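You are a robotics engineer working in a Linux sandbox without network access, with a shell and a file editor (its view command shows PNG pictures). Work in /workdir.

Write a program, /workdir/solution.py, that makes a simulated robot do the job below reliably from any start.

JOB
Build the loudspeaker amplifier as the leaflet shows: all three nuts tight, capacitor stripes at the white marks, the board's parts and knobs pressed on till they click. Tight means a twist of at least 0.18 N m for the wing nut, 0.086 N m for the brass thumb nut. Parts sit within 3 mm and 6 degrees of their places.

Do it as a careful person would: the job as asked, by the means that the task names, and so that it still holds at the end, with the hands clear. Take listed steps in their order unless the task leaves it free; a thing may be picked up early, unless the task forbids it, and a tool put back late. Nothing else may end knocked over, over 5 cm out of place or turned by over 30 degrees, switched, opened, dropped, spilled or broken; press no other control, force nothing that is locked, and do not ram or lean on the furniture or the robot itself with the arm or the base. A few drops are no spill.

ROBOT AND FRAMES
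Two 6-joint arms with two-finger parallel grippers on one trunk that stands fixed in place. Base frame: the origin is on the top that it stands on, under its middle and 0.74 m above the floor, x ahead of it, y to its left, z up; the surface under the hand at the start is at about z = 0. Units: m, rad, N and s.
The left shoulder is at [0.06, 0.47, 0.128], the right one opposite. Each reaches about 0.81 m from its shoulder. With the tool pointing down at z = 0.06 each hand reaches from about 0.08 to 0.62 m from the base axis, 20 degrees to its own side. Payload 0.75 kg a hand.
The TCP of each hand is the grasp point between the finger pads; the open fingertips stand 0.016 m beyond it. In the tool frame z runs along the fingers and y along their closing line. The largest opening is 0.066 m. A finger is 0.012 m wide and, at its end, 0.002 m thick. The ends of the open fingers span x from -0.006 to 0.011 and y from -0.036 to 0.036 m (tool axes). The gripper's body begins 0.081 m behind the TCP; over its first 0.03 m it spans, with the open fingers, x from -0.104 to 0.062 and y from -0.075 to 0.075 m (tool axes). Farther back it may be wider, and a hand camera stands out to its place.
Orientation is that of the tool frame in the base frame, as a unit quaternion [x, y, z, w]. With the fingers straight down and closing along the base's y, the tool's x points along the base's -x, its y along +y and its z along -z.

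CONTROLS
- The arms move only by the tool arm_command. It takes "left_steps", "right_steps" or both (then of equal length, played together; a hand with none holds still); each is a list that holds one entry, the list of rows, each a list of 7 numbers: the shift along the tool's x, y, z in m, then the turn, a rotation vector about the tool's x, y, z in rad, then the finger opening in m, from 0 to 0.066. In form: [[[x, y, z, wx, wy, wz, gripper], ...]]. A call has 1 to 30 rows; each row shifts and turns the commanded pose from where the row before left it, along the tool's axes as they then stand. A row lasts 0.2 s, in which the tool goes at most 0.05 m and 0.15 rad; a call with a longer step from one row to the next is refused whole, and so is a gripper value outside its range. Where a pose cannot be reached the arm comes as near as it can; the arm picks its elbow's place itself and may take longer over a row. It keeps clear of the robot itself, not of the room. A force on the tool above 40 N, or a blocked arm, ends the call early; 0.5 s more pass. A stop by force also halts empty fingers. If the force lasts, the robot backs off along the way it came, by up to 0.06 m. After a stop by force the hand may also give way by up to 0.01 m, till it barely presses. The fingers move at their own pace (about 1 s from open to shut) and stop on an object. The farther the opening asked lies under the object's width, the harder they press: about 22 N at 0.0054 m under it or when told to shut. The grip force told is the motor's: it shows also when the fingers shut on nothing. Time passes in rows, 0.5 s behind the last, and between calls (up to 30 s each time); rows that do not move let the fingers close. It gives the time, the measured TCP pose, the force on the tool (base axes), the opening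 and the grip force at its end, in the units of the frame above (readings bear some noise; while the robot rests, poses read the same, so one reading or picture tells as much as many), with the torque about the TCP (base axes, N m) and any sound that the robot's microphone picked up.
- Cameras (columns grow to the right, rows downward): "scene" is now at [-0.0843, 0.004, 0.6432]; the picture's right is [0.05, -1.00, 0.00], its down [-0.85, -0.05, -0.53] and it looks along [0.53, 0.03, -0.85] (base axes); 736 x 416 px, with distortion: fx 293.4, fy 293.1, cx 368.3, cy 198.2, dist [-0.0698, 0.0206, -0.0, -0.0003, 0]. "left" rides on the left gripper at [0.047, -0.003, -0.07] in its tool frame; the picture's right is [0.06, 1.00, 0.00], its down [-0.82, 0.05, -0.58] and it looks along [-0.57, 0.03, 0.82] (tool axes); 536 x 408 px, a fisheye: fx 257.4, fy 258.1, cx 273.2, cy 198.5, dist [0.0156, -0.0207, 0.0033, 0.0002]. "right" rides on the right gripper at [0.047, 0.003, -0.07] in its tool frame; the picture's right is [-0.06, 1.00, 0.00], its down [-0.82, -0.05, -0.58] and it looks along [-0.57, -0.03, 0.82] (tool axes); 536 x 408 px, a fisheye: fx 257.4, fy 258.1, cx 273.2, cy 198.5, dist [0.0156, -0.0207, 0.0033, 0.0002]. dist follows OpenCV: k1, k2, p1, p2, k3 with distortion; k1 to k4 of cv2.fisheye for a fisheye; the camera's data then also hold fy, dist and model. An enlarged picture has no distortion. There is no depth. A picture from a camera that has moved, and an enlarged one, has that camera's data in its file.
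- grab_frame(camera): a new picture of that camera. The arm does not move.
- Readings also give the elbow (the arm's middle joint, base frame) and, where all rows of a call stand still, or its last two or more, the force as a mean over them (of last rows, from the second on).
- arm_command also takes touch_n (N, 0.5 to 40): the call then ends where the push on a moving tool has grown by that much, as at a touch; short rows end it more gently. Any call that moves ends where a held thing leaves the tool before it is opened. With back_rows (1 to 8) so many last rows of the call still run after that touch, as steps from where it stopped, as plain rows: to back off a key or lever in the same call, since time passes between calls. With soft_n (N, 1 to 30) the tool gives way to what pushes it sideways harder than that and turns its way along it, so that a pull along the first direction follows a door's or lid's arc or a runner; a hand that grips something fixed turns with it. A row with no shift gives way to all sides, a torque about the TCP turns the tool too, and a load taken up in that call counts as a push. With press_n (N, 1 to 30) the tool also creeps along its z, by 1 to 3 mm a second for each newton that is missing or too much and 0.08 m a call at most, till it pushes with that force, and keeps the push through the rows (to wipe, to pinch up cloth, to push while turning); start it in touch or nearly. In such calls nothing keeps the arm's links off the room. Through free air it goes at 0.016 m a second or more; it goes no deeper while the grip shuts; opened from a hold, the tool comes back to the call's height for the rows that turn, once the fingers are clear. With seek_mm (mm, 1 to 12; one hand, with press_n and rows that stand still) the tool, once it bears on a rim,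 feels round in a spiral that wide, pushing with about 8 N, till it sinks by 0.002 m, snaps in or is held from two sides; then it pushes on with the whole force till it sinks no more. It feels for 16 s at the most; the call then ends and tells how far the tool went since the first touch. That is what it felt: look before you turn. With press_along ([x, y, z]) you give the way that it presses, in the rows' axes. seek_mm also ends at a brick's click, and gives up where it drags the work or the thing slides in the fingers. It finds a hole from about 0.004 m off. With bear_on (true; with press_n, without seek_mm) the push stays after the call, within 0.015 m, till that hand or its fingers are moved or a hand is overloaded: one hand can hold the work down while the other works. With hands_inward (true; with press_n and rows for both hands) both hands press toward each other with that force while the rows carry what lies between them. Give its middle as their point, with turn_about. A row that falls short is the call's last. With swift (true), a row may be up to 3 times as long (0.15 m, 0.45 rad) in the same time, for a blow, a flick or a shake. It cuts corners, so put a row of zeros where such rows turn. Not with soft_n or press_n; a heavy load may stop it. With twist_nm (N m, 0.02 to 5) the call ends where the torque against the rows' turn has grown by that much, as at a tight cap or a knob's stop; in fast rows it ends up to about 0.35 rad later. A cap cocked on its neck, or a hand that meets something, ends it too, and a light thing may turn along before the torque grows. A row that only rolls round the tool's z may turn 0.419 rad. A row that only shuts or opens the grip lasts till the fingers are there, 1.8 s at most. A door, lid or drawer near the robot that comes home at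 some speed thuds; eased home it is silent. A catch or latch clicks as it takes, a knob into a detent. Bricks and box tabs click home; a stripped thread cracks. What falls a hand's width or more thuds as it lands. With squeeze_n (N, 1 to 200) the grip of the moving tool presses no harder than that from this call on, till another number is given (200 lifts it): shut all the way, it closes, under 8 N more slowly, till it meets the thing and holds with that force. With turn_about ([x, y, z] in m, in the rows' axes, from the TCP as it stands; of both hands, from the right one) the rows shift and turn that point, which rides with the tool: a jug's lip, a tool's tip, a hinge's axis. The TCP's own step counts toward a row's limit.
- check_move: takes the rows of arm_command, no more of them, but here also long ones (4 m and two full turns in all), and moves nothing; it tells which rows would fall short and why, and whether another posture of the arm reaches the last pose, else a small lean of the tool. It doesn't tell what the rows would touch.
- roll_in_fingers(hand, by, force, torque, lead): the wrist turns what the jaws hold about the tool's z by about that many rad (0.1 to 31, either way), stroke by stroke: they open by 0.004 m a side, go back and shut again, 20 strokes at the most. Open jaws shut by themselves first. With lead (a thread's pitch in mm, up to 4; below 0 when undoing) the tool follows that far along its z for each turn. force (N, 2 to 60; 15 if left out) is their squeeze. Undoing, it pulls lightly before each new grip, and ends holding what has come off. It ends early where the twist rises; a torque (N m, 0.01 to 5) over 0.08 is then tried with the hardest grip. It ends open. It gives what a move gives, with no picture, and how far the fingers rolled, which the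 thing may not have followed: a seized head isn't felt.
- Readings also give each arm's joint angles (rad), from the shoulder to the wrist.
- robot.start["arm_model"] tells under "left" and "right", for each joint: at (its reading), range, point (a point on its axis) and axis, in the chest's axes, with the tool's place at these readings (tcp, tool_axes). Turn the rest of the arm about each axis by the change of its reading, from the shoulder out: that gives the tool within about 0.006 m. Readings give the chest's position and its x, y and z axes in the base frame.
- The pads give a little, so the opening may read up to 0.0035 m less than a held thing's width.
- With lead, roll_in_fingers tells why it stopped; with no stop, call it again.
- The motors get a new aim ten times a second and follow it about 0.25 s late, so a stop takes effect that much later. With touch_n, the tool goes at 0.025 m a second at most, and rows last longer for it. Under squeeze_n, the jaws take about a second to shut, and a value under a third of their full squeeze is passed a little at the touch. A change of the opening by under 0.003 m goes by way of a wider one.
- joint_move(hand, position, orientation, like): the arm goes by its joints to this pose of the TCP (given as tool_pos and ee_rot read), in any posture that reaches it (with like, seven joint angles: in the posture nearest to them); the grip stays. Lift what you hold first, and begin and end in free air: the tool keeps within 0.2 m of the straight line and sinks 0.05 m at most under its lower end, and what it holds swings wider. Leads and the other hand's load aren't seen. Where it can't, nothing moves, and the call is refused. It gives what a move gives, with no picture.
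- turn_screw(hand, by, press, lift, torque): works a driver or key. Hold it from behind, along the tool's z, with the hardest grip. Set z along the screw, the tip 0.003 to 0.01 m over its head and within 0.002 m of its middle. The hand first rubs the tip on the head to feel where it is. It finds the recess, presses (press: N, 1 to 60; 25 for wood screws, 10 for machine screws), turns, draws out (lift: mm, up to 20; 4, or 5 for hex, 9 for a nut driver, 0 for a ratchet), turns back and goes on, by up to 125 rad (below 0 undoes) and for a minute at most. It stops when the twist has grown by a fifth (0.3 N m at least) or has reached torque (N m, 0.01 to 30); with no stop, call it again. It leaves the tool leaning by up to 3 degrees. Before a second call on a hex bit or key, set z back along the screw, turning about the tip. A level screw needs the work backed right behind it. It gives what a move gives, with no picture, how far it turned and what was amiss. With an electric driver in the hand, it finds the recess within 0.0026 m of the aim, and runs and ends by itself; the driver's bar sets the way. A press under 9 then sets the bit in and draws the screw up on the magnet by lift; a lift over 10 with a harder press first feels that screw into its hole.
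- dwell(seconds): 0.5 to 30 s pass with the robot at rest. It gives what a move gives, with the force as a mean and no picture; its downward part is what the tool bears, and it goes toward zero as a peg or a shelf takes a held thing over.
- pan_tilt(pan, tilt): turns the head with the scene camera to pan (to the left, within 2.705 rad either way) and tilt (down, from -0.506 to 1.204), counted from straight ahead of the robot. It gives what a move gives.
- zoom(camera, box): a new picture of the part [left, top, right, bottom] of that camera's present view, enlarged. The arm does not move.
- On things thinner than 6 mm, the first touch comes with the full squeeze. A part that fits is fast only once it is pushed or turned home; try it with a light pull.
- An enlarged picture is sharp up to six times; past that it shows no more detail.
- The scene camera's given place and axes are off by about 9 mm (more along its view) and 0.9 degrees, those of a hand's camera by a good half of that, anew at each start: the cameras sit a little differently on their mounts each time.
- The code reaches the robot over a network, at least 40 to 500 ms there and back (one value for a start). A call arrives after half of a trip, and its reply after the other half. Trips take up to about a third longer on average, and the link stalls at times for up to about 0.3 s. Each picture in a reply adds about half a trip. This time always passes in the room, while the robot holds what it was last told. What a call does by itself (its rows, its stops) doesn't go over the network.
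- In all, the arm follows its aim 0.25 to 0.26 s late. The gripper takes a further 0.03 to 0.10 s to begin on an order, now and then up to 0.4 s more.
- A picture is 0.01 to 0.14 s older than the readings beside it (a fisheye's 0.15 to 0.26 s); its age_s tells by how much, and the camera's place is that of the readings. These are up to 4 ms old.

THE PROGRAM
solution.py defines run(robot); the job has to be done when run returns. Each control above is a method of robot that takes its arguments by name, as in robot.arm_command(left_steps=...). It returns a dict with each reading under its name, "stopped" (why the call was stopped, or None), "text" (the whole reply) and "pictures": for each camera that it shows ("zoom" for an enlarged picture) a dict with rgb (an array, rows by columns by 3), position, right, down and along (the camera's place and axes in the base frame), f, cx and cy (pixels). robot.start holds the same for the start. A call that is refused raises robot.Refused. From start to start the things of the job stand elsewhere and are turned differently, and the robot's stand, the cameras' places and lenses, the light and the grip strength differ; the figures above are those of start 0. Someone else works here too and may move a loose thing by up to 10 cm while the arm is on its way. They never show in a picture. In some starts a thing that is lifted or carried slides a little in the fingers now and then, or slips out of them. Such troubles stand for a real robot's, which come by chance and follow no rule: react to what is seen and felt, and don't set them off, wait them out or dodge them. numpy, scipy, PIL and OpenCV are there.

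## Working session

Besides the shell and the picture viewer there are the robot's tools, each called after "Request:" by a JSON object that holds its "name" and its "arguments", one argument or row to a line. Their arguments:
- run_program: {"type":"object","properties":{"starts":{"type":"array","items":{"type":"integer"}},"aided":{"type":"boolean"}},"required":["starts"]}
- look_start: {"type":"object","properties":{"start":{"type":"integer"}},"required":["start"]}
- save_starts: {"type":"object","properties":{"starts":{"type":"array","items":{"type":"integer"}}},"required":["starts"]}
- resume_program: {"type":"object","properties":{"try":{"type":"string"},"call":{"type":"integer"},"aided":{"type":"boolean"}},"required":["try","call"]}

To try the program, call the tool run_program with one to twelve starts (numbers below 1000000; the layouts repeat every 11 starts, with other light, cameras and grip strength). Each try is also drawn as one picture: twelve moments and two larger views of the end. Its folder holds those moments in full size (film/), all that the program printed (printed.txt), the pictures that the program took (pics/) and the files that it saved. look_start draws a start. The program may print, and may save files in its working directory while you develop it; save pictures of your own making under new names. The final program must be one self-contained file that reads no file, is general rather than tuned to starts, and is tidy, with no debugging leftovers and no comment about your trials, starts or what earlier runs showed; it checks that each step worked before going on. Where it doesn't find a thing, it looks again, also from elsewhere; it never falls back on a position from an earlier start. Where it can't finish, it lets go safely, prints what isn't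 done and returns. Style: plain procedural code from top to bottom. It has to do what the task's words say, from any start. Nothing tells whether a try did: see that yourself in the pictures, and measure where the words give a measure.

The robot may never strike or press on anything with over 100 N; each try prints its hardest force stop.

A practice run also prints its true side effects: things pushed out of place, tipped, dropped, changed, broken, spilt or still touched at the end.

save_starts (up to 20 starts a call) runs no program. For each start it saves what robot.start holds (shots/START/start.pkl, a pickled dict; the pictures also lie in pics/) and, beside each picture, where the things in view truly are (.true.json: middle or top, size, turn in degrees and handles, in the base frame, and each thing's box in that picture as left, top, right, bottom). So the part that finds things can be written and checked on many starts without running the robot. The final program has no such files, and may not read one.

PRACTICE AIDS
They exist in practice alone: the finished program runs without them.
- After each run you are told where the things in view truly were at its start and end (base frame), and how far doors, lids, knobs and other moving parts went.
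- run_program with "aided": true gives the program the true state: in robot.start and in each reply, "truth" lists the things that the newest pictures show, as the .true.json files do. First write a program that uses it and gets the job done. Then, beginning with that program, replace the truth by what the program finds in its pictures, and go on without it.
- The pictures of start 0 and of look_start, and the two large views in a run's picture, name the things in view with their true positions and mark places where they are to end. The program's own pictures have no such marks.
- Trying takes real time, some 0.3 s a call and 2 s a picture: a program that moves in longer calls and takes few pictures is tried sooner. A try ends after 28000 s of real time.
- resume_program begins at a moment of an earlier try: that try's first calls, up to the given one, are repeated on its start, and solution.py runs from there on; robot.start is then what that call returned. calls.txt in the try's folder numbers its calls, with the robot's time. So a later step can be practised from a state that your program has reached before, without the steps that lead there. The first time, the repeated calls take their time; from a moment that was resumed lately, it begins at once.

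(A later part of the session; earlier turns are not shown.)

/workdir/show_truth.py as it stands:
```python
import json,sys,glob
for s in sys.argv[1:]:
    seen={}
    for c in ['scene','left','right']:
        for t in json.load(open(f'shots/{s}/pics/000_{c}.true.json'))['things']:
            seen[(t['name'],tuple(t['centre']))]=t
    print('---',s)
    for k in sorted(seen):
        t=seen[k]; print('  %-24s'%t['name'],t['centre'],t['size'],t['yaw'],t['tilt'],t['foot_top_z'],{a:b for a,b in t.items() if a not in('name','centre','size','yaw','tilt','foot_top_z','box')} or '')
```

Request:
{"name": "run_program", "arguments": {
  "starts": [9],
  "aided": true
}}

```text
start 9: the program ran to its end; ended at 4 s after 8 calls; force stops 0; side effects: none; picture: runs/002_start9/film.png
truly, at the start (base frame, m): amplifier chassis middle [0.288, 0.147, 0.028], turned -91.0 degrees; rubber pad middle [0.416, 0.519, 0.022], turned -82.0 degrees; ring transformer middle [0.608, 0.489, 0.015], turned -31.0 degrees; clamp disc middle [0.429, 0.424, 0.022], turned -82.0 degrees; green amplifier board middle [0.251, 0.449, 0.029], turned -82.0 degrees; white spacer middle [0.119, -0.17, 0.006], turned 27.0 degrees; white spacer middle [0.215, -0.036, 0.02], turned 89.0 degrees; white spacer middle [0.058, 0.066, 0.006], turned 73.0 degrees; white spacer middle [0.188, 0.187, 0.006], turned 55.0 degrees; wing nut middle [0.236, -0.243, 0.009], turned -150.0 degrees; brass thumb nut middle [0.234, -0.07, 0.021], turned -47.0 degrees; blue filter capacitor middle [0.41, -0.043, 0.026], turned -90.0 degrees; brass thumb nut middle [0.165, -0.099, 0.007], turned 66.0 degrees; blue filter capacitor middle [0.41, -0.095, 0.026], turned -90.0 degrees; black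 heat sink middle [0.446, 0.21, 0.007], turned -158.0 degrees; red tone card middle [0.365, -0.056, 0.025], turned -90.0 degrees
truly, at the end (base frame, m): amplifier chassis middle [0.288, 0.147, 0.028], turned -91.0 degrees; rubber pad middle [0.416, 0.519, 0.022], turned -82.0 degrees; ring transformer middle [0.608, 0.489, 0.015], turned -31.0 degrees; clamp disc middle [0.429, 0.424, 0.022], turned -82.0 degrees; green amplifier board middle [0.251, 0.449, 0.029], turned -82.0 degrees; white spacer middle [0.119, -0.17, 0.006], turned 27.0 degrees; white spacer middle [0.215, -0.036, 0.02], turned 89.0 degrees; white spacer middle [0.058, 0.066, 0.006], turned 73.0 degrees; white spacer middle [0.188, 0.187, 0.006], turned 55.0 degrees; wing nut middle [0.236, -0.243, 0.009], turned -150.0 degrees; brass thumb nut middle [0.234, -0.07, 0.021], turned -47.0 degrees; blue filter capacitor middle [0.41, -0.043, 0.026], turned -90.0 degrees; brass thumb nut middle [0.165, -0.099, 0.007], turned 66.0 degrees; blue filter capacitor middle [0.41, -0.095, 0.026], turned -90.0 degrees; black heat sink middle [0.446, 0.21, 0.007], turned -158.0 degrees; red tone card middle [0.365, -0.056, 0.025], turned -90.0 degrees
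8, -0.9751,  0.    ]), 'down': array([-0.805 , -0.1831, -0.5644]), 'along': array([ 0.5503,  0.1252, -0.8255]), 'f': 874.8, 'cx': 747.6, 'cy': 310.7, 'age_s': 0.039}
[{'name': 'amplifier chassis', 'centre': [0.288, 0.147, 0.028], 'size': [0.27, 0.14, 0.055], 'yaw': -91.0, 'tilt': 0, 'foot_top_z': [0.0, 0.055]}, {'name': 'rubber pad', 'centre': [0.416, 0.519, 0.022], 'size': [0.056, 0.056, 0.003], 'yaw': -82.0, 'tilt': 0, 'foot_top_z': [0.02, 0.023]}, {'name': 'ring transformer', 'centre': [0.608, 0.489, 0.015], 'size': [0.058, 0.058, 0.03], 'yaw': -31.0, 'tilt': 0, 'foot_top_z': [0.0, 0.03]}, {'name': 'clamp disc', 'centre': [0.429, 0.424, 0.022], 'size': [0.044, 0.044, 0.003], 'yaw': -82.0, 'tilt': 0, 'foot_top_z': [0.02, 0.023]}, {'name': 'green amplifier board', 'centre': [0.251, 0.449, 0.029], 'size': [0.15, 0.11, 0.022], 'yaw': -82.0, 'tilt': 0, 'foot_top_z': [0.018, 0.04]}, {'name': 'white spacer', 'centre': [0.119, -0.17, 0.006], 'size': [0.012, 0.012, 0.012], 'yaw': 27.0, 'tilt': 0, 'foot_top_z': [0.0, 0.012]}, {'name': 'white spacer', 'centre': [0.215, -0.036, 0.02], 'size': [0.012, 0.012, 0.012], 'yaw': 89.0, 'tilt': 0, 'foot_top_z': [0.014, 0.026]}, {'name': 'white spacer', 'centre': [0.058, 0.066, 0.006], 'size': [0.012, 0.012, 0.012], 'yaw': 73.0, 'tilt': 0, 'foot_top_z': [0.0, 0.012]}, {'name': 'white spacer', 'centre': [0.188, 0.187, 0.006], 'size': [0.012, 0.012, 0.012], 'yaw': 55.0, 'tilt': 0, 'foot_top_z': [0.0, 0.012]}, {'name': 'wing nut', 'centre': [0.236, -0.243, 0.009], 'size': [0.032, 0.014, 0.017], 'yaw': -150.0, 'tilt': 0, 'foot_top_z': [0.0, 0.017]}, {'name': 'brass thumb nut', 'centre': [0.234, -0.07, 0.021], 'size': [0.016, 0.016, 0.013], 'yaw': -47.0, 'tilt': 5, 'foot_top_z': [0.014, 0.028]}, {'name': 'blue filter capacitor', 'centre': [0.41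, -0.043, 0.026], 'size': [0.022, 0.022, 0.036], 'yaw': -90.0, 'tilt': 0, 'foot_top_z': [0.008, 0.044]}, {'name': 'brass thumb nut', 'centre': [0.165, -0.099, 0.007], 'size': [0.016, 0.016, 0.013], 'yaw': 66.0, 'tilt': 0, 'foot_top_z': [0.0, 0.013]}, {'name': 'blue filter capacitor', 'centre': [0.41, -0.095, 0.026], 'size': [0.022, 0.022, 0.036], 'yaw': -90.0, 'tilt': 0, 'foot_top_z': [0.008, 0.044]}, {'name': 'black heat sink', 'centre': [0.446, 0.21, 0.007], 'size': [0.036, 0.014, 0.036], 'yaw': -158.0, 'tilt': 90, 'foot_top_z': [0.0, 0.014]}, {'name': 'red tone card', 'centre': [0.365, -0.056, 0.025], 'size': [0.038, 0.006, 0.034], 'yaw': -90.0, 'tilt': 0, 'foot_top_z': [0.008, 0.042]}]
```

```bash
cd /workdir; ls -R runs/002_start9; cut -c1-300 runs/002_start9/printed.txt | head -40; cat runs/002_start9/calls.txt
```

```text
runs/002_start9:
calls.txt
chas.png
film
film.png
l1.png
l2.png
l3.png
l4.png
leaf.png
left.png
pics
printed.txt
solution.py
tray.png

runs/002_start9/film:
00_0s.png
01_0s.png
02_0s.png
03_0s.png
04_0s.png
05_0s.png
06_4s.png
07_4s.png
08_4s.png
09_4s.png
10_4s.png
11_4s.png

runs/002_start9/pics:
000_left.json
000_left.png
000_right.json
000_right.png
000_scene.json
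000_scene.png
001_zoom.json
001_zoom.png
002_zoom.json
002_zoom.png
003_zoom.json
003_zoom.png
004_zoom.json
004_zoom.png
005_zoom.json
005_zoom.png
006_zoom.json
006_zoom.png
007_zoom.json
007_zoom.png
008_zoom.json
008_zoom.png
leaf (416, 736, 3) {'position': array([-0.0833,  0.0175,  0.6462]), 'right': array([ 0.2218, -0.9751,  0.    ]), 'down': array([-0.805 , -0.1831, -0.5644]), 'along': array([ 0.5503,  0.1252, -0.8255]), 'f': 815.8, 'cx': 248.5, 'cy': 484.1, 'age_s': 0.022}
2.59 times; it has an f, cx and cy of its own
l1 (416, 736, 3) {'position': array([-0.0833,  0.0175,  0.6462]), 'right': array([ 0.2218, -0.9751,  0.    ]), 'down': array([-0.805 , -0.1831, -0.5644]), 'along': array([ 0.5503,  0.1252, -0.8255]), 'f': 1925.7, 'cx': 363.3, 'cy': 1053.0, 'age_s': 0.027}
l2 (416, 736, 3) {'position': array([-0.0833,  0.0175,  0.6462]), 'right': array([ 0.2218, -0.9751,  0.    ]), 'down': array([-0.805 , -0.1831, -0.5644]), 'along': array([ 0.5503,  0.1252, -0.8255]), 'f': 1756.9, 'cx': -135.0, 'cy': 940.8, 'age_s': 0.03}
l3 (416, 736, 3) {'position': array([-0.0833,  0.0175,  0.6462]), 'right': array([ 0.2218, -0.9751,  0.    ]), 'down': array([-0.805 , -0.1831, -0.5644]), 'along': array([ 0.5503,  0.1252, -0.8255]), 'f': 1834.0, 'cx': 363.7, 'cy': 697.9, 'age_s': 0.046}
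l4 (416, 736, 3) {'position': array([-0.0833,  0.0175,  0.6462]), 'right': array([ 0.2218, -0.9751,  0.    ]), 'down': array([-0.805 , -0.1831, -0.5644]), 'along': array([ 0.5503,  0.1252, -0.8255]), 'f': 1695.8, 'cx': -85.2, 'cy': 568.2, 'age_s': 0.038}
tray (416, 736, 3) {'position': array([-0.0833,  0.0175,  0.6462]), 'right': array([ 0.2218, -0.9751,  0.    ]), 'down': array([-0.805 , -0.1831, -0.5644]), 'along': array([ 0.5503,  0.1252, -0.8255]), 'f': 1162.4, 'cx': 3.6, 'cy': 106.3, 'age_s': 0.02}
chas (416, 736, 3) {'position': array([-0.0833,  0.0175,  0.6462]), 'right': array([ 0.2218, -0.9751,  0.    ]), 'down': array([-0.805 , -0.1831, -0.5644]), 'along': array([ 0.5503,  0.1252, -0.8255]), 'f': 1178.3, 'cx': 456.1, 'cy': 182.1, 'age_s': 0.036}
left (416, 736, 3) {'position': array([-0.0833,  0.0175,  0.6462]), 'right': array([ 0.2218, -0.9751,  0.    ]), 'down': array([-0.805 , -0.1831, -0.5644]), 'along': array([ 0.5503,  0.1252, -0.8255]), 'f': 874.8, 'cx': 747.6, 'cy': 310.7, 'age_s': 0.039}
[{'name': 'amplifier chassis', 'centre': [0.288, 0.147, 0.028], 'size': [0.27, 0.14, 0.055], 'yaw': -91.0, 'tilt': 0, 'foot_top_z': [0.0, 0.055]}, {'name': 'rubber pad', 'centre': [0.416, 0.519, 0.022], 'size': [0.056, 0.056, 0.003], 'yaw': -82.0, 'tilt': 0, 'foot_top_z': [0.02, 0.023]}, {'name': 'r
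1 0.2 s zoom
2 0.6 s zoom
3 1.1 s zoom
4 1.6 s zoom
5 2.0 s zoom
6 2.5 s zoom
7 2.9 s zoom
8 3.4 s zoom
```

View /workdir/runs/002_start9/leaf.png

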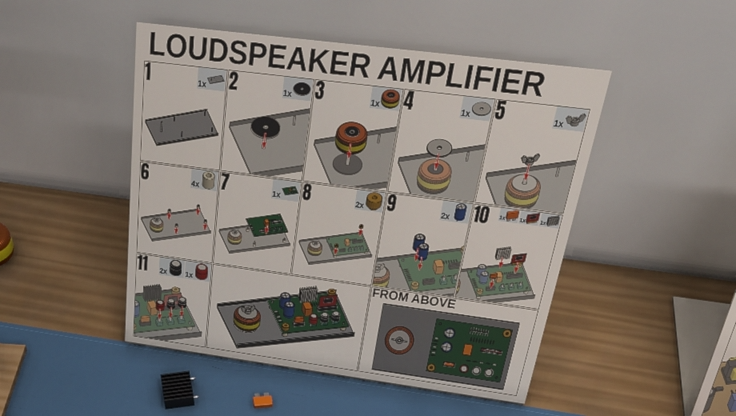

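```bash
cd /workdir; python3 -c "
import cv2,numpy as np
d='runs/002_start9/'
g=lambda n:cv2.imread(d+n+'.png')
cv2.imwrite('pics/a.png',np.vstack([np.hstack([g('l1'),g('l2')]),np.hstack([g('l3'),g('l4')])]))
cv2.imwrite('pics/b.png',np.vstack([np.hstack([g('tray'),g('chas')]),np.hstack([g('left'),g('left')*0])]))
"
```

```text
(no output)
```

View /workdir/pics/a.png

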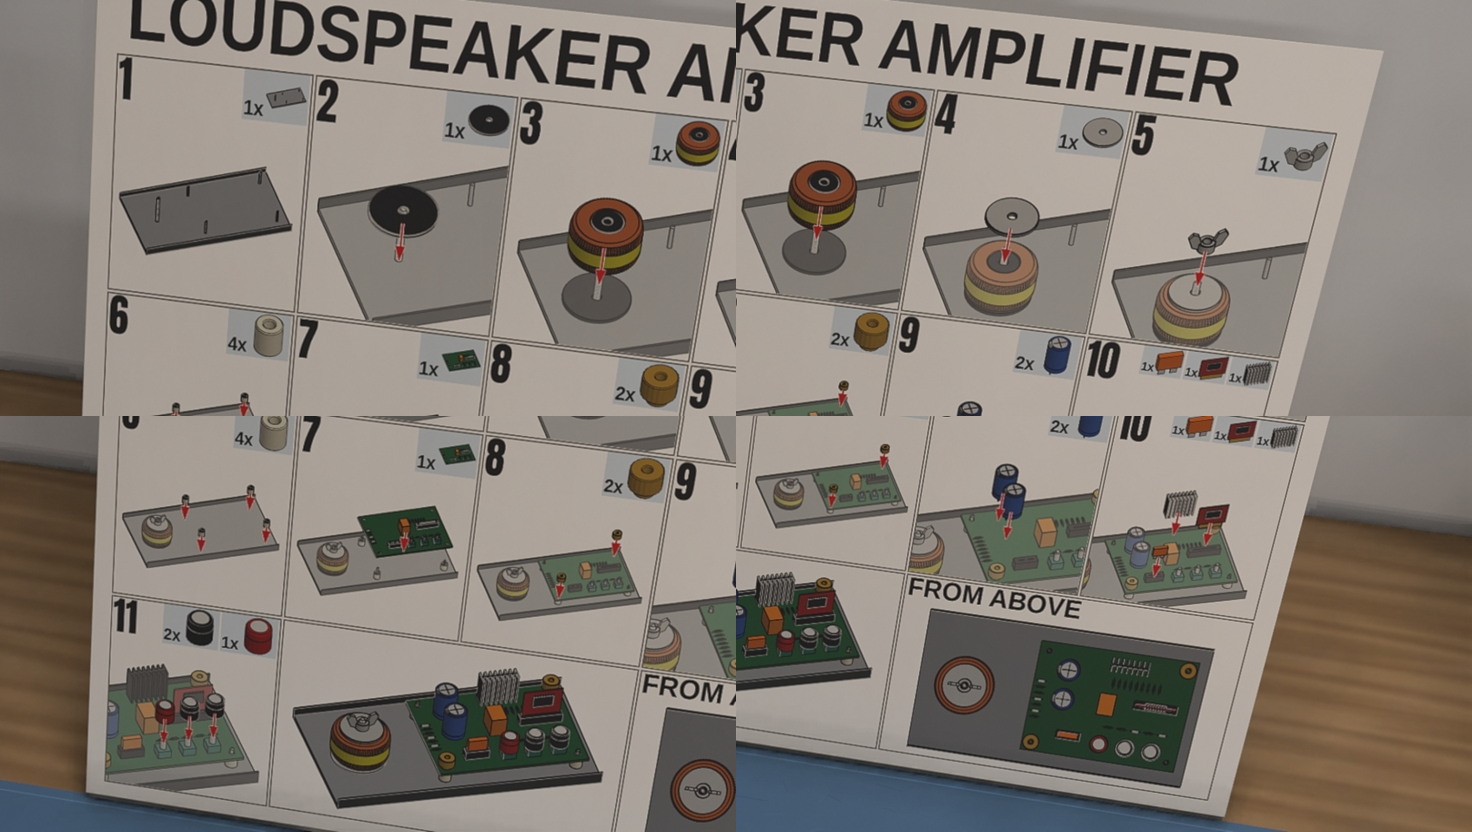

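View /workdir/pics/b.png

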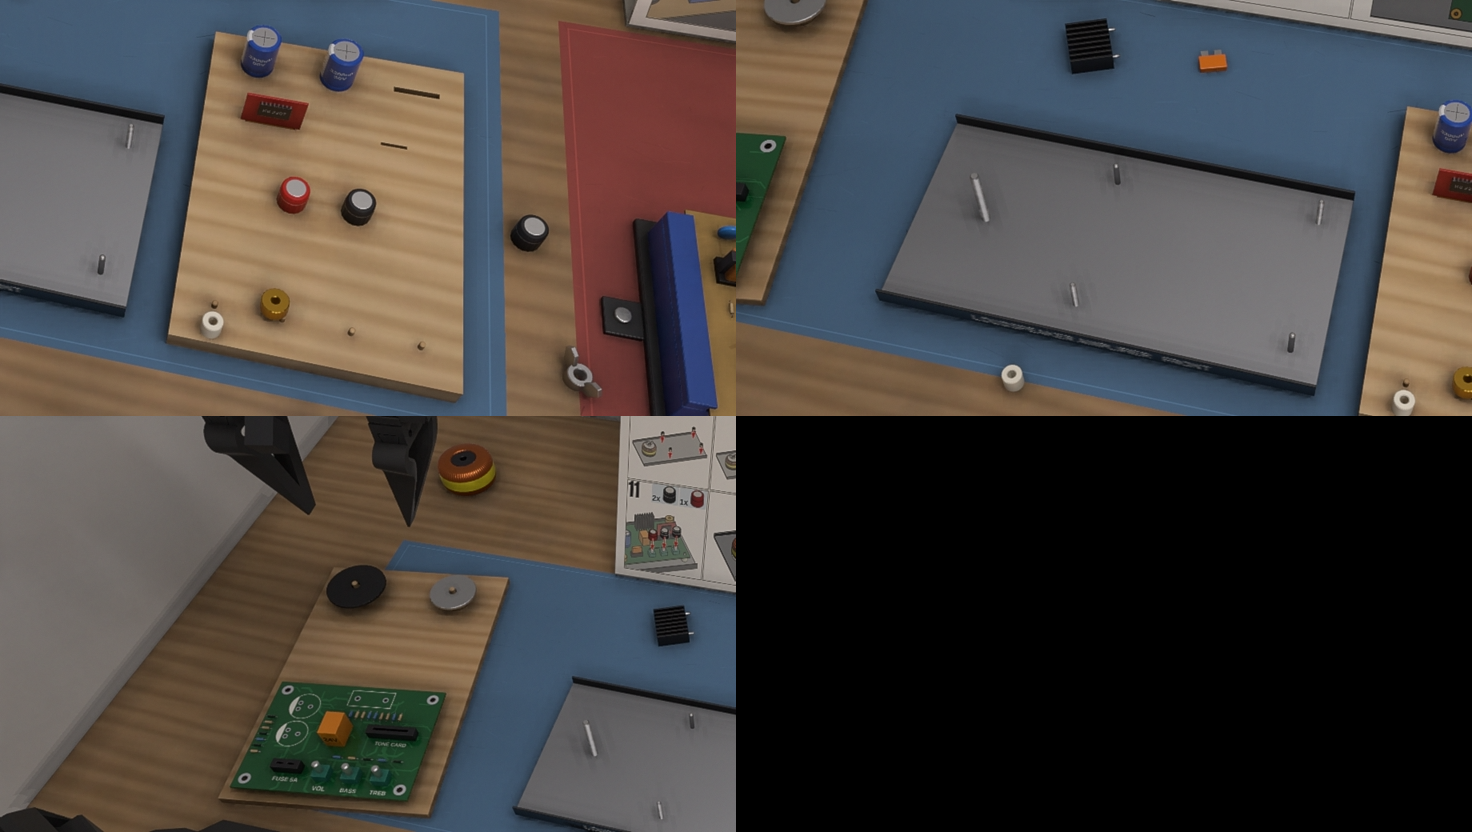

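View /workdir/runs/002_start9/film.png

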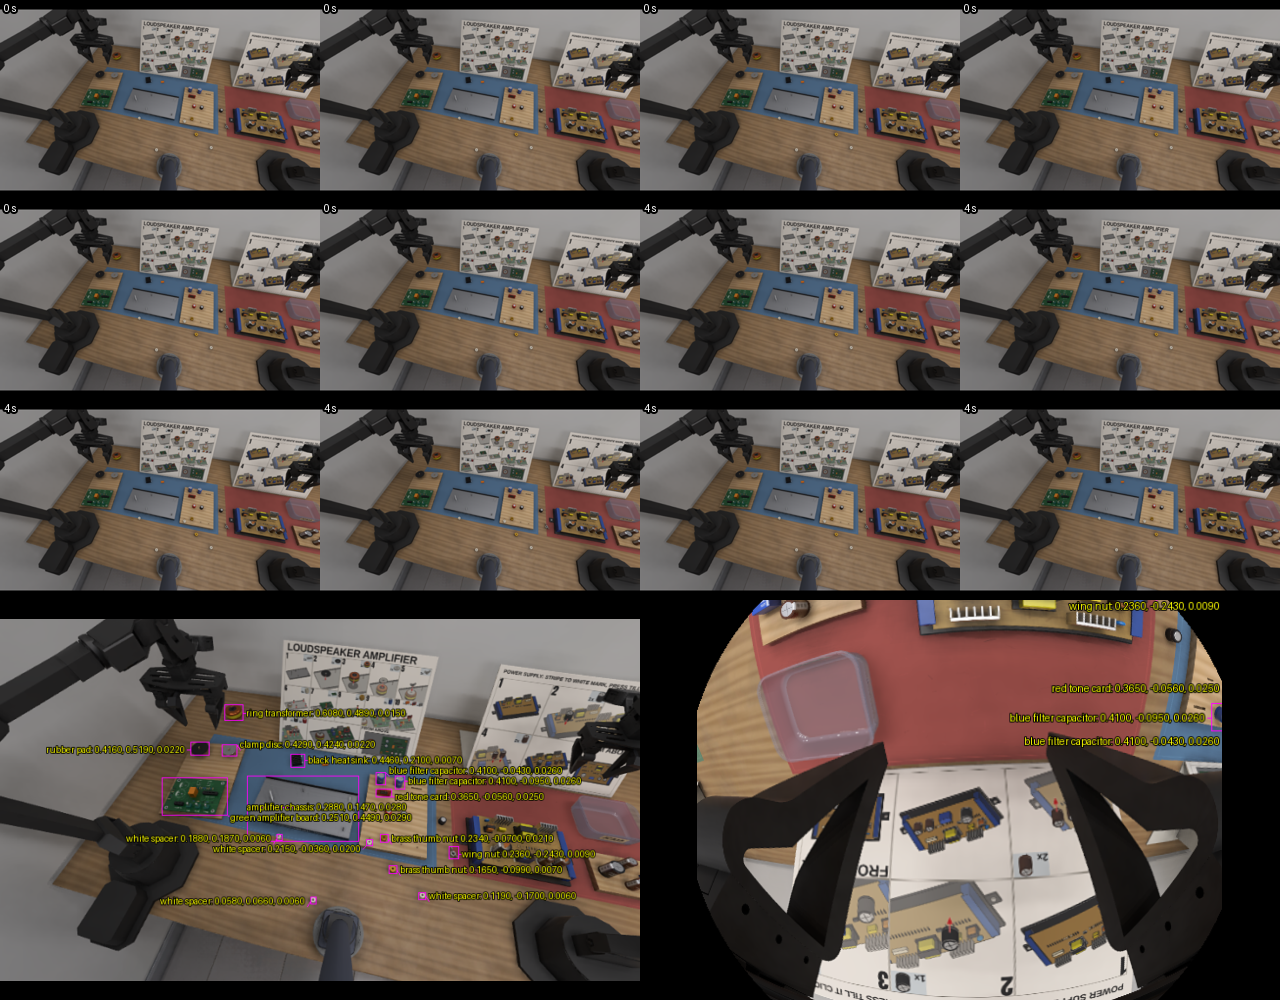

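```bash
cd /workdir
python3 - <<'E'
import pickle,numpy as np
from scipy.spatial.transform import Rotation as Ro
np.set_printoptions(precision=4,suppress=True,linewidth=150)
for s in [0,1,5,9]:
    d=pickle.load(open(f'shots/{s}/start.pkl','rb'))
    print(s,d['chest position'],d['head pan, tilt'],d['pictures']['scene']['position'],d['pictures']['scene']['f'],d['pictures']['left']['f'],d['pictures']['left']['cx'],d['pictures']['left']['cy'],d['pictures']['left']['dist'])
    for h in ['left','right']:
        m=d['arm_model'][h]
        P=np.array(m['point']);A=np.array(m['axis']);at=np.array(m['at'])
        T=np.eye(4);T[:3,:3]=np.array(m['tool_axes']).T;T[:3,3]=m['tcp']
        # to zero config
        P=P.copy();A=A.copy()
        for i in range(7):
            if i==2: continue
            R=Ro.from_rotvec(-A[i]*at[i]).as_matrix();p=P[i].copy()
            for j in range(i+1,7):
                P[j]=p+R@(P[j]-p);A[j]=R@A[j]
            T[:3,3]=p+R@(T[:3,3]-p);T[:3,:3]=R@T[:3,:3]
        if s==0: print(h);print(np.c_[P,A]);print(T)
        else: print(h,T[:3,3],P[3],P[5])
        pic=d['pictures'][h]; Rt=Ro.from_quat(d[h+'_ee_rot']).as_matrix()
        print('  cam in tool',Rt.T@(np.array(pic['position'])-d[h+'_tool_pos']),Rt.T@pic['right'],Rt.T@pic['along'])
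E
```

```text
0 [-0.0001, -0.0002, 0.128] [0.054, 1.011] [-0.0843  0.004   0.6432] 293.4 257.4 273.2 198.5 [ 0.0156 -0.0207  0.0033  0.0002]
left
[[ 0.06    0.47   -0.048   0.      0.     -1.    ]
 [ 0.06    0.47    0.      0.      1.      0.    ]
 [ 0.06    0.47    0.      0.      0.      0.    ]
 [ 0.1195  0.47    0.3     0.      1.      0.    ]
 [ 0.1194  0.47    0.5001  0.0001  0.     -1.    ]
 [ 0.1194  0.47    0.6     0.0001  1.     -0.    ]
 [ 0.1194  0.47    0.7048  0.0002 -0.0001 -1.    ]]
[[ 1.      0.001  -0.0009  0.1193]
 [-0.0009  1.      0.0001  0.4701]
 [ 0.001  -0.0001  1.      0.7998]
 [ 0.      0.      0.      1.    ]]
  cam in tool [ 0.047  -0.003  -0.0702] [0.0609 0.9981 0.0003] [-0.5742  0.0348  0.8179]
right
[[ 0.06   -0.47   -0.048   0.      0.      1.    ]
 [ 0.06   -0.47    0.     -0.0001  1.      0.    ]
 [ 0.06   -0.47    0.      0.      0.      0.    ]
 [ 0.1195 -0.47    0.3001 -0.0001  1.      0.    ]
 [ 0.1196 -0.47    0.5001 -0.      0.      1.    ]
 [ 0.1195 -0.47    0.6001  0.      1.     -0.    ]
 [ 0.1195 -0.47    0.7049 -0.      0.      1.    ]]
[[ 1.     -0.0008 -0.0008  0.1194]
 [ 0.0009  1.      0.     -0.47  ]
 [ 0.0008 -0.      1.      0.8   ]
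 [ 0.      0.      0.      1.    ]]
  cam in tool [ 0.047   0.0029 -0.0691] [-0.0604  0.9982  0.0013] [-0.5741 -0.036   0.8179]
1 [0.0001, -0.0, 0.128] [0.01, 1.115] [-0.0924  0.0007  0.6357] 338.7 257.4 273.2 198.5 [ 0.0156 -0.0207  0.0033  0.0002]
left [0.1195 0.47   0.7998] [0.1196 0.47   0.3   ] [0.1195 0.47   0.6001]
  cam in tool [ 0.0473 -0.0031 -0.0703] [ 0.0598  0.9981 -0.0012] [-0.5735  0.0354  0.8185]
right [ 0.1194 -0.47    0.7998] [ 0.1195 -0.47    0.3   ] [ 0.1195 -0.47    0.6   ]
  cam in tool [ 0.0469  0.0026 -0.0691] [-0.0605  0.9982 -0.0002] [-0.574  -0.0346  0.8181]
5 [0.0001, 0.0001, 0.1279] [0.215, 1.042] [-0.0882  0.0156  0.6409] 376.2 257.4 273.2 198.5 [ 0.0156 -0.0207  0.0033  0.0002]
left [0.1194 0.47   0.7998] [0.1195 0.47   0.3   ] [0.1195 0.47   0.6   ]
  cam in tool [ 0.0472 -0.0031 -0.0704] [ 0.0607  0.9981 -0.0015] [-0.5743  0.036   0.8178]
right [ 0.1195 -0.47    0.7998] [ 0.1195 -0.47    0.3   ] [ 0.1195 -0.47    0.6001]
  cam in tool [ 0.0464  0.0032 -0.069 ] [-0.0606  0.9981 -0.0003] [-0.5746 -0.0348  0.8177]
9 [0.0001, 0.0001, 0.128] [0.223, 0.97] [-0.0833  0.0175  0.6462] 314.5 257.4 273.2 198.5 [ 0.0156 -0.0207  0.0033  0.0002]
left [0.1195 0.47   0.7997] [0.1196 0.4699 0.3   ] [0.1196 0.47   0.6   ]
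  cam in tool [ 0.0469 -0.0031 -0.0702] [ 0.0629  0.998  -0.0012] [-0.5733  0.0371  0.8184]
right [ 0.1195 -0.47    0.7998] [ 0.1196 -0.47    0.3   ] [ 0.1196 -0.47    0.6001]
  cam in tool [ 0.0474  0.0023 -0.0693] [-0.0573  0.9983 -0.0006] [-0.5731 -0.0323  0.8189]
```

```bash
cd /workdir; cat > solution.py <<'E'
import numpy as np, cv2, time
from scipy.spatial.transform import Rotation as Ro
np.set_printoptions(precision=4,suppress=True,linewidth=170)
def pose(r,h):
    T=np.eye(4);T[:3,:3]=Ro.from_quat(r[h+'_ee_rot']).as_matrix();T[:3,3]=r[h+'_tool_pos'];return T
def run(robot):
    h='right'
    r=robot.start
    C=pose(r,h)
    def cmd(rows,tag,**k):
        nonlocal C
        t=time.time()
        r=robot.arm_command(**{h+'_steps':[rows]},**k)
        for row in rows:
            D=np.eye(4);D[:3,3]=row[:3];D[:3,:3]=Ro.from_rotvec(row[3:6]).as_matrix();C=C@D
        T=pose(r,h)
        print(tag,'t=%.1f real %.2f'%(r['time'],time.time()-t),'pos',T[:3,3],'err mm',(T[:3,3]-C[:3,3])*1000,'rot',np.degrees(Ro.from_matrix(T[:3,:3]@C[:3,:3].T).as_rotvec()).round(2),'F',r[h+'_ft_force'],r[h+'_wrist_torque'],list(r.get('pictures',{})),r['stopped'])
        return r
    z=[0,0,0,0,0,0,0.066]
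    r=cmd([z],'zero'); print(r['text']); print(r.keys())
    cmd([z]*5,'zero5')
    cmd([[0,0.02,0.02,0,0,0,0.066]]*6,'move')
    cmd([z]*5,'zero5')
    cmd([z]*5,'zero5')
    for ax in range(3):
        for sg in (1,-1):
            for i in range(7):
                row=list(z);row[ax]=0.001*sg
                cmd([row,z],'ax%d %+d'%(ax,sg))
    t=time.time();r=robot.grab_frame(camera='right');print(time.time()-t,r['text'])
    t=time.time();r=robot.zoom(camera='right',box=[200,130,340,270]);print(time.time()-t,r['text'],{k:(v if k!='rgb' else v.shape) for k,v in r['pictures']['zoom'].items()})
    t=time.time();r=robot.zoom(camera='right',box=[0,0,536,408]);print(time.time()-t,r['text'],{k:(v if k!='rgb' else v.shape) for k,v in r['pictures']['zoom'].items()})
    t=time.time();r=robot.zoom(camera='right',box=[50,20,150,100]);print(time.time()-t,r['text'],{k:(v if k!='rgb' else v.shape) for k,v in r['pictures']['zoom'].items()})
    t=time.time();r=robot.check_move(right_steps=[[[0,0.5,0,0,0,0,0.066]]]);print(time.time()-t,r)
    cmd([[0,0,0,0,0,0,0.0]],'shut')
    r=robot.grab_frame(camera='right')
    r=robot.dwell(seconds=1);print(r['text'])
E
```

```text
(no output)
```

Request:
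{"name": "run_program", "arguments": {
  "starts": [0]
}}

```text
start 0: the program ran to its end; ended at 60 s after 55 calls; force stops 0; side effects: none; picture: runs/003_start0/film.png
truly, at the start (base frame, m): amplifier chassis middle [0.375, -0.003, 0.028], turned -1.0 degrees; rubber pad middle [0.374, 0.428, 0.022], turned -67.0 degrees; ring transformer middle [0.454, 0.132, 0.015], turned 179.0 degrees; clamp disc middle [0.412, 0.34, 0.022], turned -67.0 degrees; green amplifier board middle [0.224, 0.225, 0.024], turned -133.0 degrees; white spacer middle [0.391, 0.108, 0.006], turned -73.0 degrees; white spacer middle [0.367, -0.101, 0.006], turned 85.0 degrees; white spacer middle [0.398, -0.182, 0.02], turned -150.0 degrees; white spacer middle [0.53, -0.193, 0.006], turned 69.0 degrees; wing nut middle [0.275, -0.247, 0.023], turned -90.0 degrees; brass thumb nut middle [0.278, -0.121, 0.021], turned -94.0 degrees; blue filter capacitor middle [0.465, -0.152, 0.011], turned 89.0 degrees; brass thumb nut middle [0.275, -0.195, 0.021], turned -90.0 degrees; blue filter capacitor middle [0.493, -0.21, 0.018], turned -150.0 degrees; black heat sink middle [0.163, -0.329, 0.007], turned -100.0 degrees; red tone card middle [0.365, -0.156, 0.025], turned -90.0 degrees
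truly, at the end (base frame, m): amplifier chassis middle [0.375, -0.003, 0.028], turned -1.0 degrees; rubber pad middle [0.374, 0.428, 0.022], turned -67.0 degrees; ring transformer middle [0.454, 0.132, 0.015], turned 179.0 degrees; clamp disc middle [0.412, 0.34, 0.022], turned -67.0 degrees; green amplifier board middle [0.224, 0.225, 0.024], turned -133.0 degrees; white spacer middle [0.391, 0.108, 0.006], turned -73.0 degrees; white spacer middle [0.367, -0.101, 0.006], turned 85.0 degrees; white spacer middle [0.398, -0.182, 0.02], turned -150.0 degrees; wing nut middle [0.275, -0.247, 0.023], turned -90.0 degrees; brass thumb nut middle [0.278, -0.121, 0.021], turned -94.0 degrees; brass thumb nut middle [0.275, -0.195, 0.021], turned -90.0 degrees; blue filter capacitor middle [0.493, -0.21, 0.018], turned -150.0 degrees; black heat sink middle [0.163, -0.329, 0.007], turned -100.0 degrees; red tone card middle [0.365, -0.156, 0.025], turned -90.0 degrees; orange blade fuse middle [0.361, -0.316, 0.003], turned 80.0 degrees; red knob middle [0.32, -0.143, 0.022], turned -90.0 degrees
7 pos [ 0.3437 -0.1158  0.1227] err mm [-0.7972 -0.635  -6.4487] rot [-0.92  0.11 -0.11] F [-3.2, -3.3, -5.5] [0.27, -0.21, -0.01] [] None
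1.5173976421356201 taken
1.499453067779541 3.64 times; it has an f, cx and cy of its own {'position': array([ 0.2979, -0.1113,  0.1924]), 'right': array([ 0.0588,  0.998 , -0.0247]), 'down': array([ 0.8228, -0.0345,  0.5673]), 'along': array([ 0.5653, -0.0537, -0.8232]), 'f': 937.8, 'cx': 280.6, 'cy': 261.9, 'age_s': 0.198, 'rgb': (536, 536, 3)}
1.4295332431793213 0.49 times; it has an f, cx and cy of its own {'position': array([ 0.2979, -0.1113,  0.1924]), 'right': array([ 0.0588,  0.998 , -0.0246]), 'down': array([ 0.8228, -0.0346,  0.5674]), 'along': array([ 0.5654, -0.0536, -0.8231]), 'f': 125.0, 'cx': 267.8, 'cy': 267.8, 'age_s': 0.186, 'rgb': (536, 536, 3)}
1.3830606937408447 1.98 times; it has an f, cx and cy of its own {'position': array([ 0.2979, -0.1113,  0.1925]), 'right': array([ 0.0588,  0.998 , -0.0244]), 'down': array([ 0.8227, -0.0347,  0.5675]), 'along': array([ 0.5655, -0.0535, -0.8231]), 'f': 510.2, 'cx': 814.8, 'cy': 704.1, 'age_s': 0.197, 'rgb': (536, 536, 3)}
0.512089729309082 {'stopped': None, 'text': 'right hand would fall short: row 1 (row 1: the arm would meet the other arm; short by 0.44 m and 0.0 rad; no clear posture reaches the last pose from here)', 'right hand would fall short': 'row 1 (row 1: the arm would meet the other arm; short by 0.44 m and 0.0 rad; no clear posture reaches the last pose from here)', 'pictures': {}}
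shut t=57.9 real 1.54 pos [ 0.3437 -0.1154  0.1236] err mm [-0.7972 -0.235  -5.5487] rot [-0.57  0.34 -0.11] F [-1.9, -2.4, -4.3] [0.08, -0.19, 0.01] [] None
time: 59.9
left_tool_pos: [0.3461, 0.063, 0.2109]
left_ee_rot: [0.004, 1.0, 0.008, -0.006]
left_ft_force: [-0.6, 0.6, 0.9]
left_mean force: [-0.35, 0.6, -0.1]
left_wrist_torque: [0.0, -0.01, 0.03]
left_width: 0.0664
left_gripper_force: 0.0
left_joint angles: [0.958, 0.548, 0.0, 0.831, 0.002, 1.784, 0.951]
left_elbow: [0.1766, 0.3019, 0.3531]
right_tool_pos: [0.3438, -0.1152, 0.124]
right_ee_rot: [0.0, 1.0, -0.009, -0.007]
right_ft_force: [-1.2, -0.9, -2.9]
right_mean force: [-1.74, -1.7, -3.7]
right_wrist_torque: [0.07, -0.17, 0.06]
right_width: 0.0003
right_gripper_force: 16.9
right_joint angles: [0.897, 0.375, 0.0, 1.403, 0.0, 1.388, 0.895]
right_elbow: [0.1626, -0.3406, 0.3856]
chest position: [-0.0001, -0.0002, 0.128]
chest axes: [[1.0, 0.0, 0.0], [0.0, 1.0, 0.0], [0.0, 0.0, 1.0]]
head pan, tilt: [0.054, 1.011]
```

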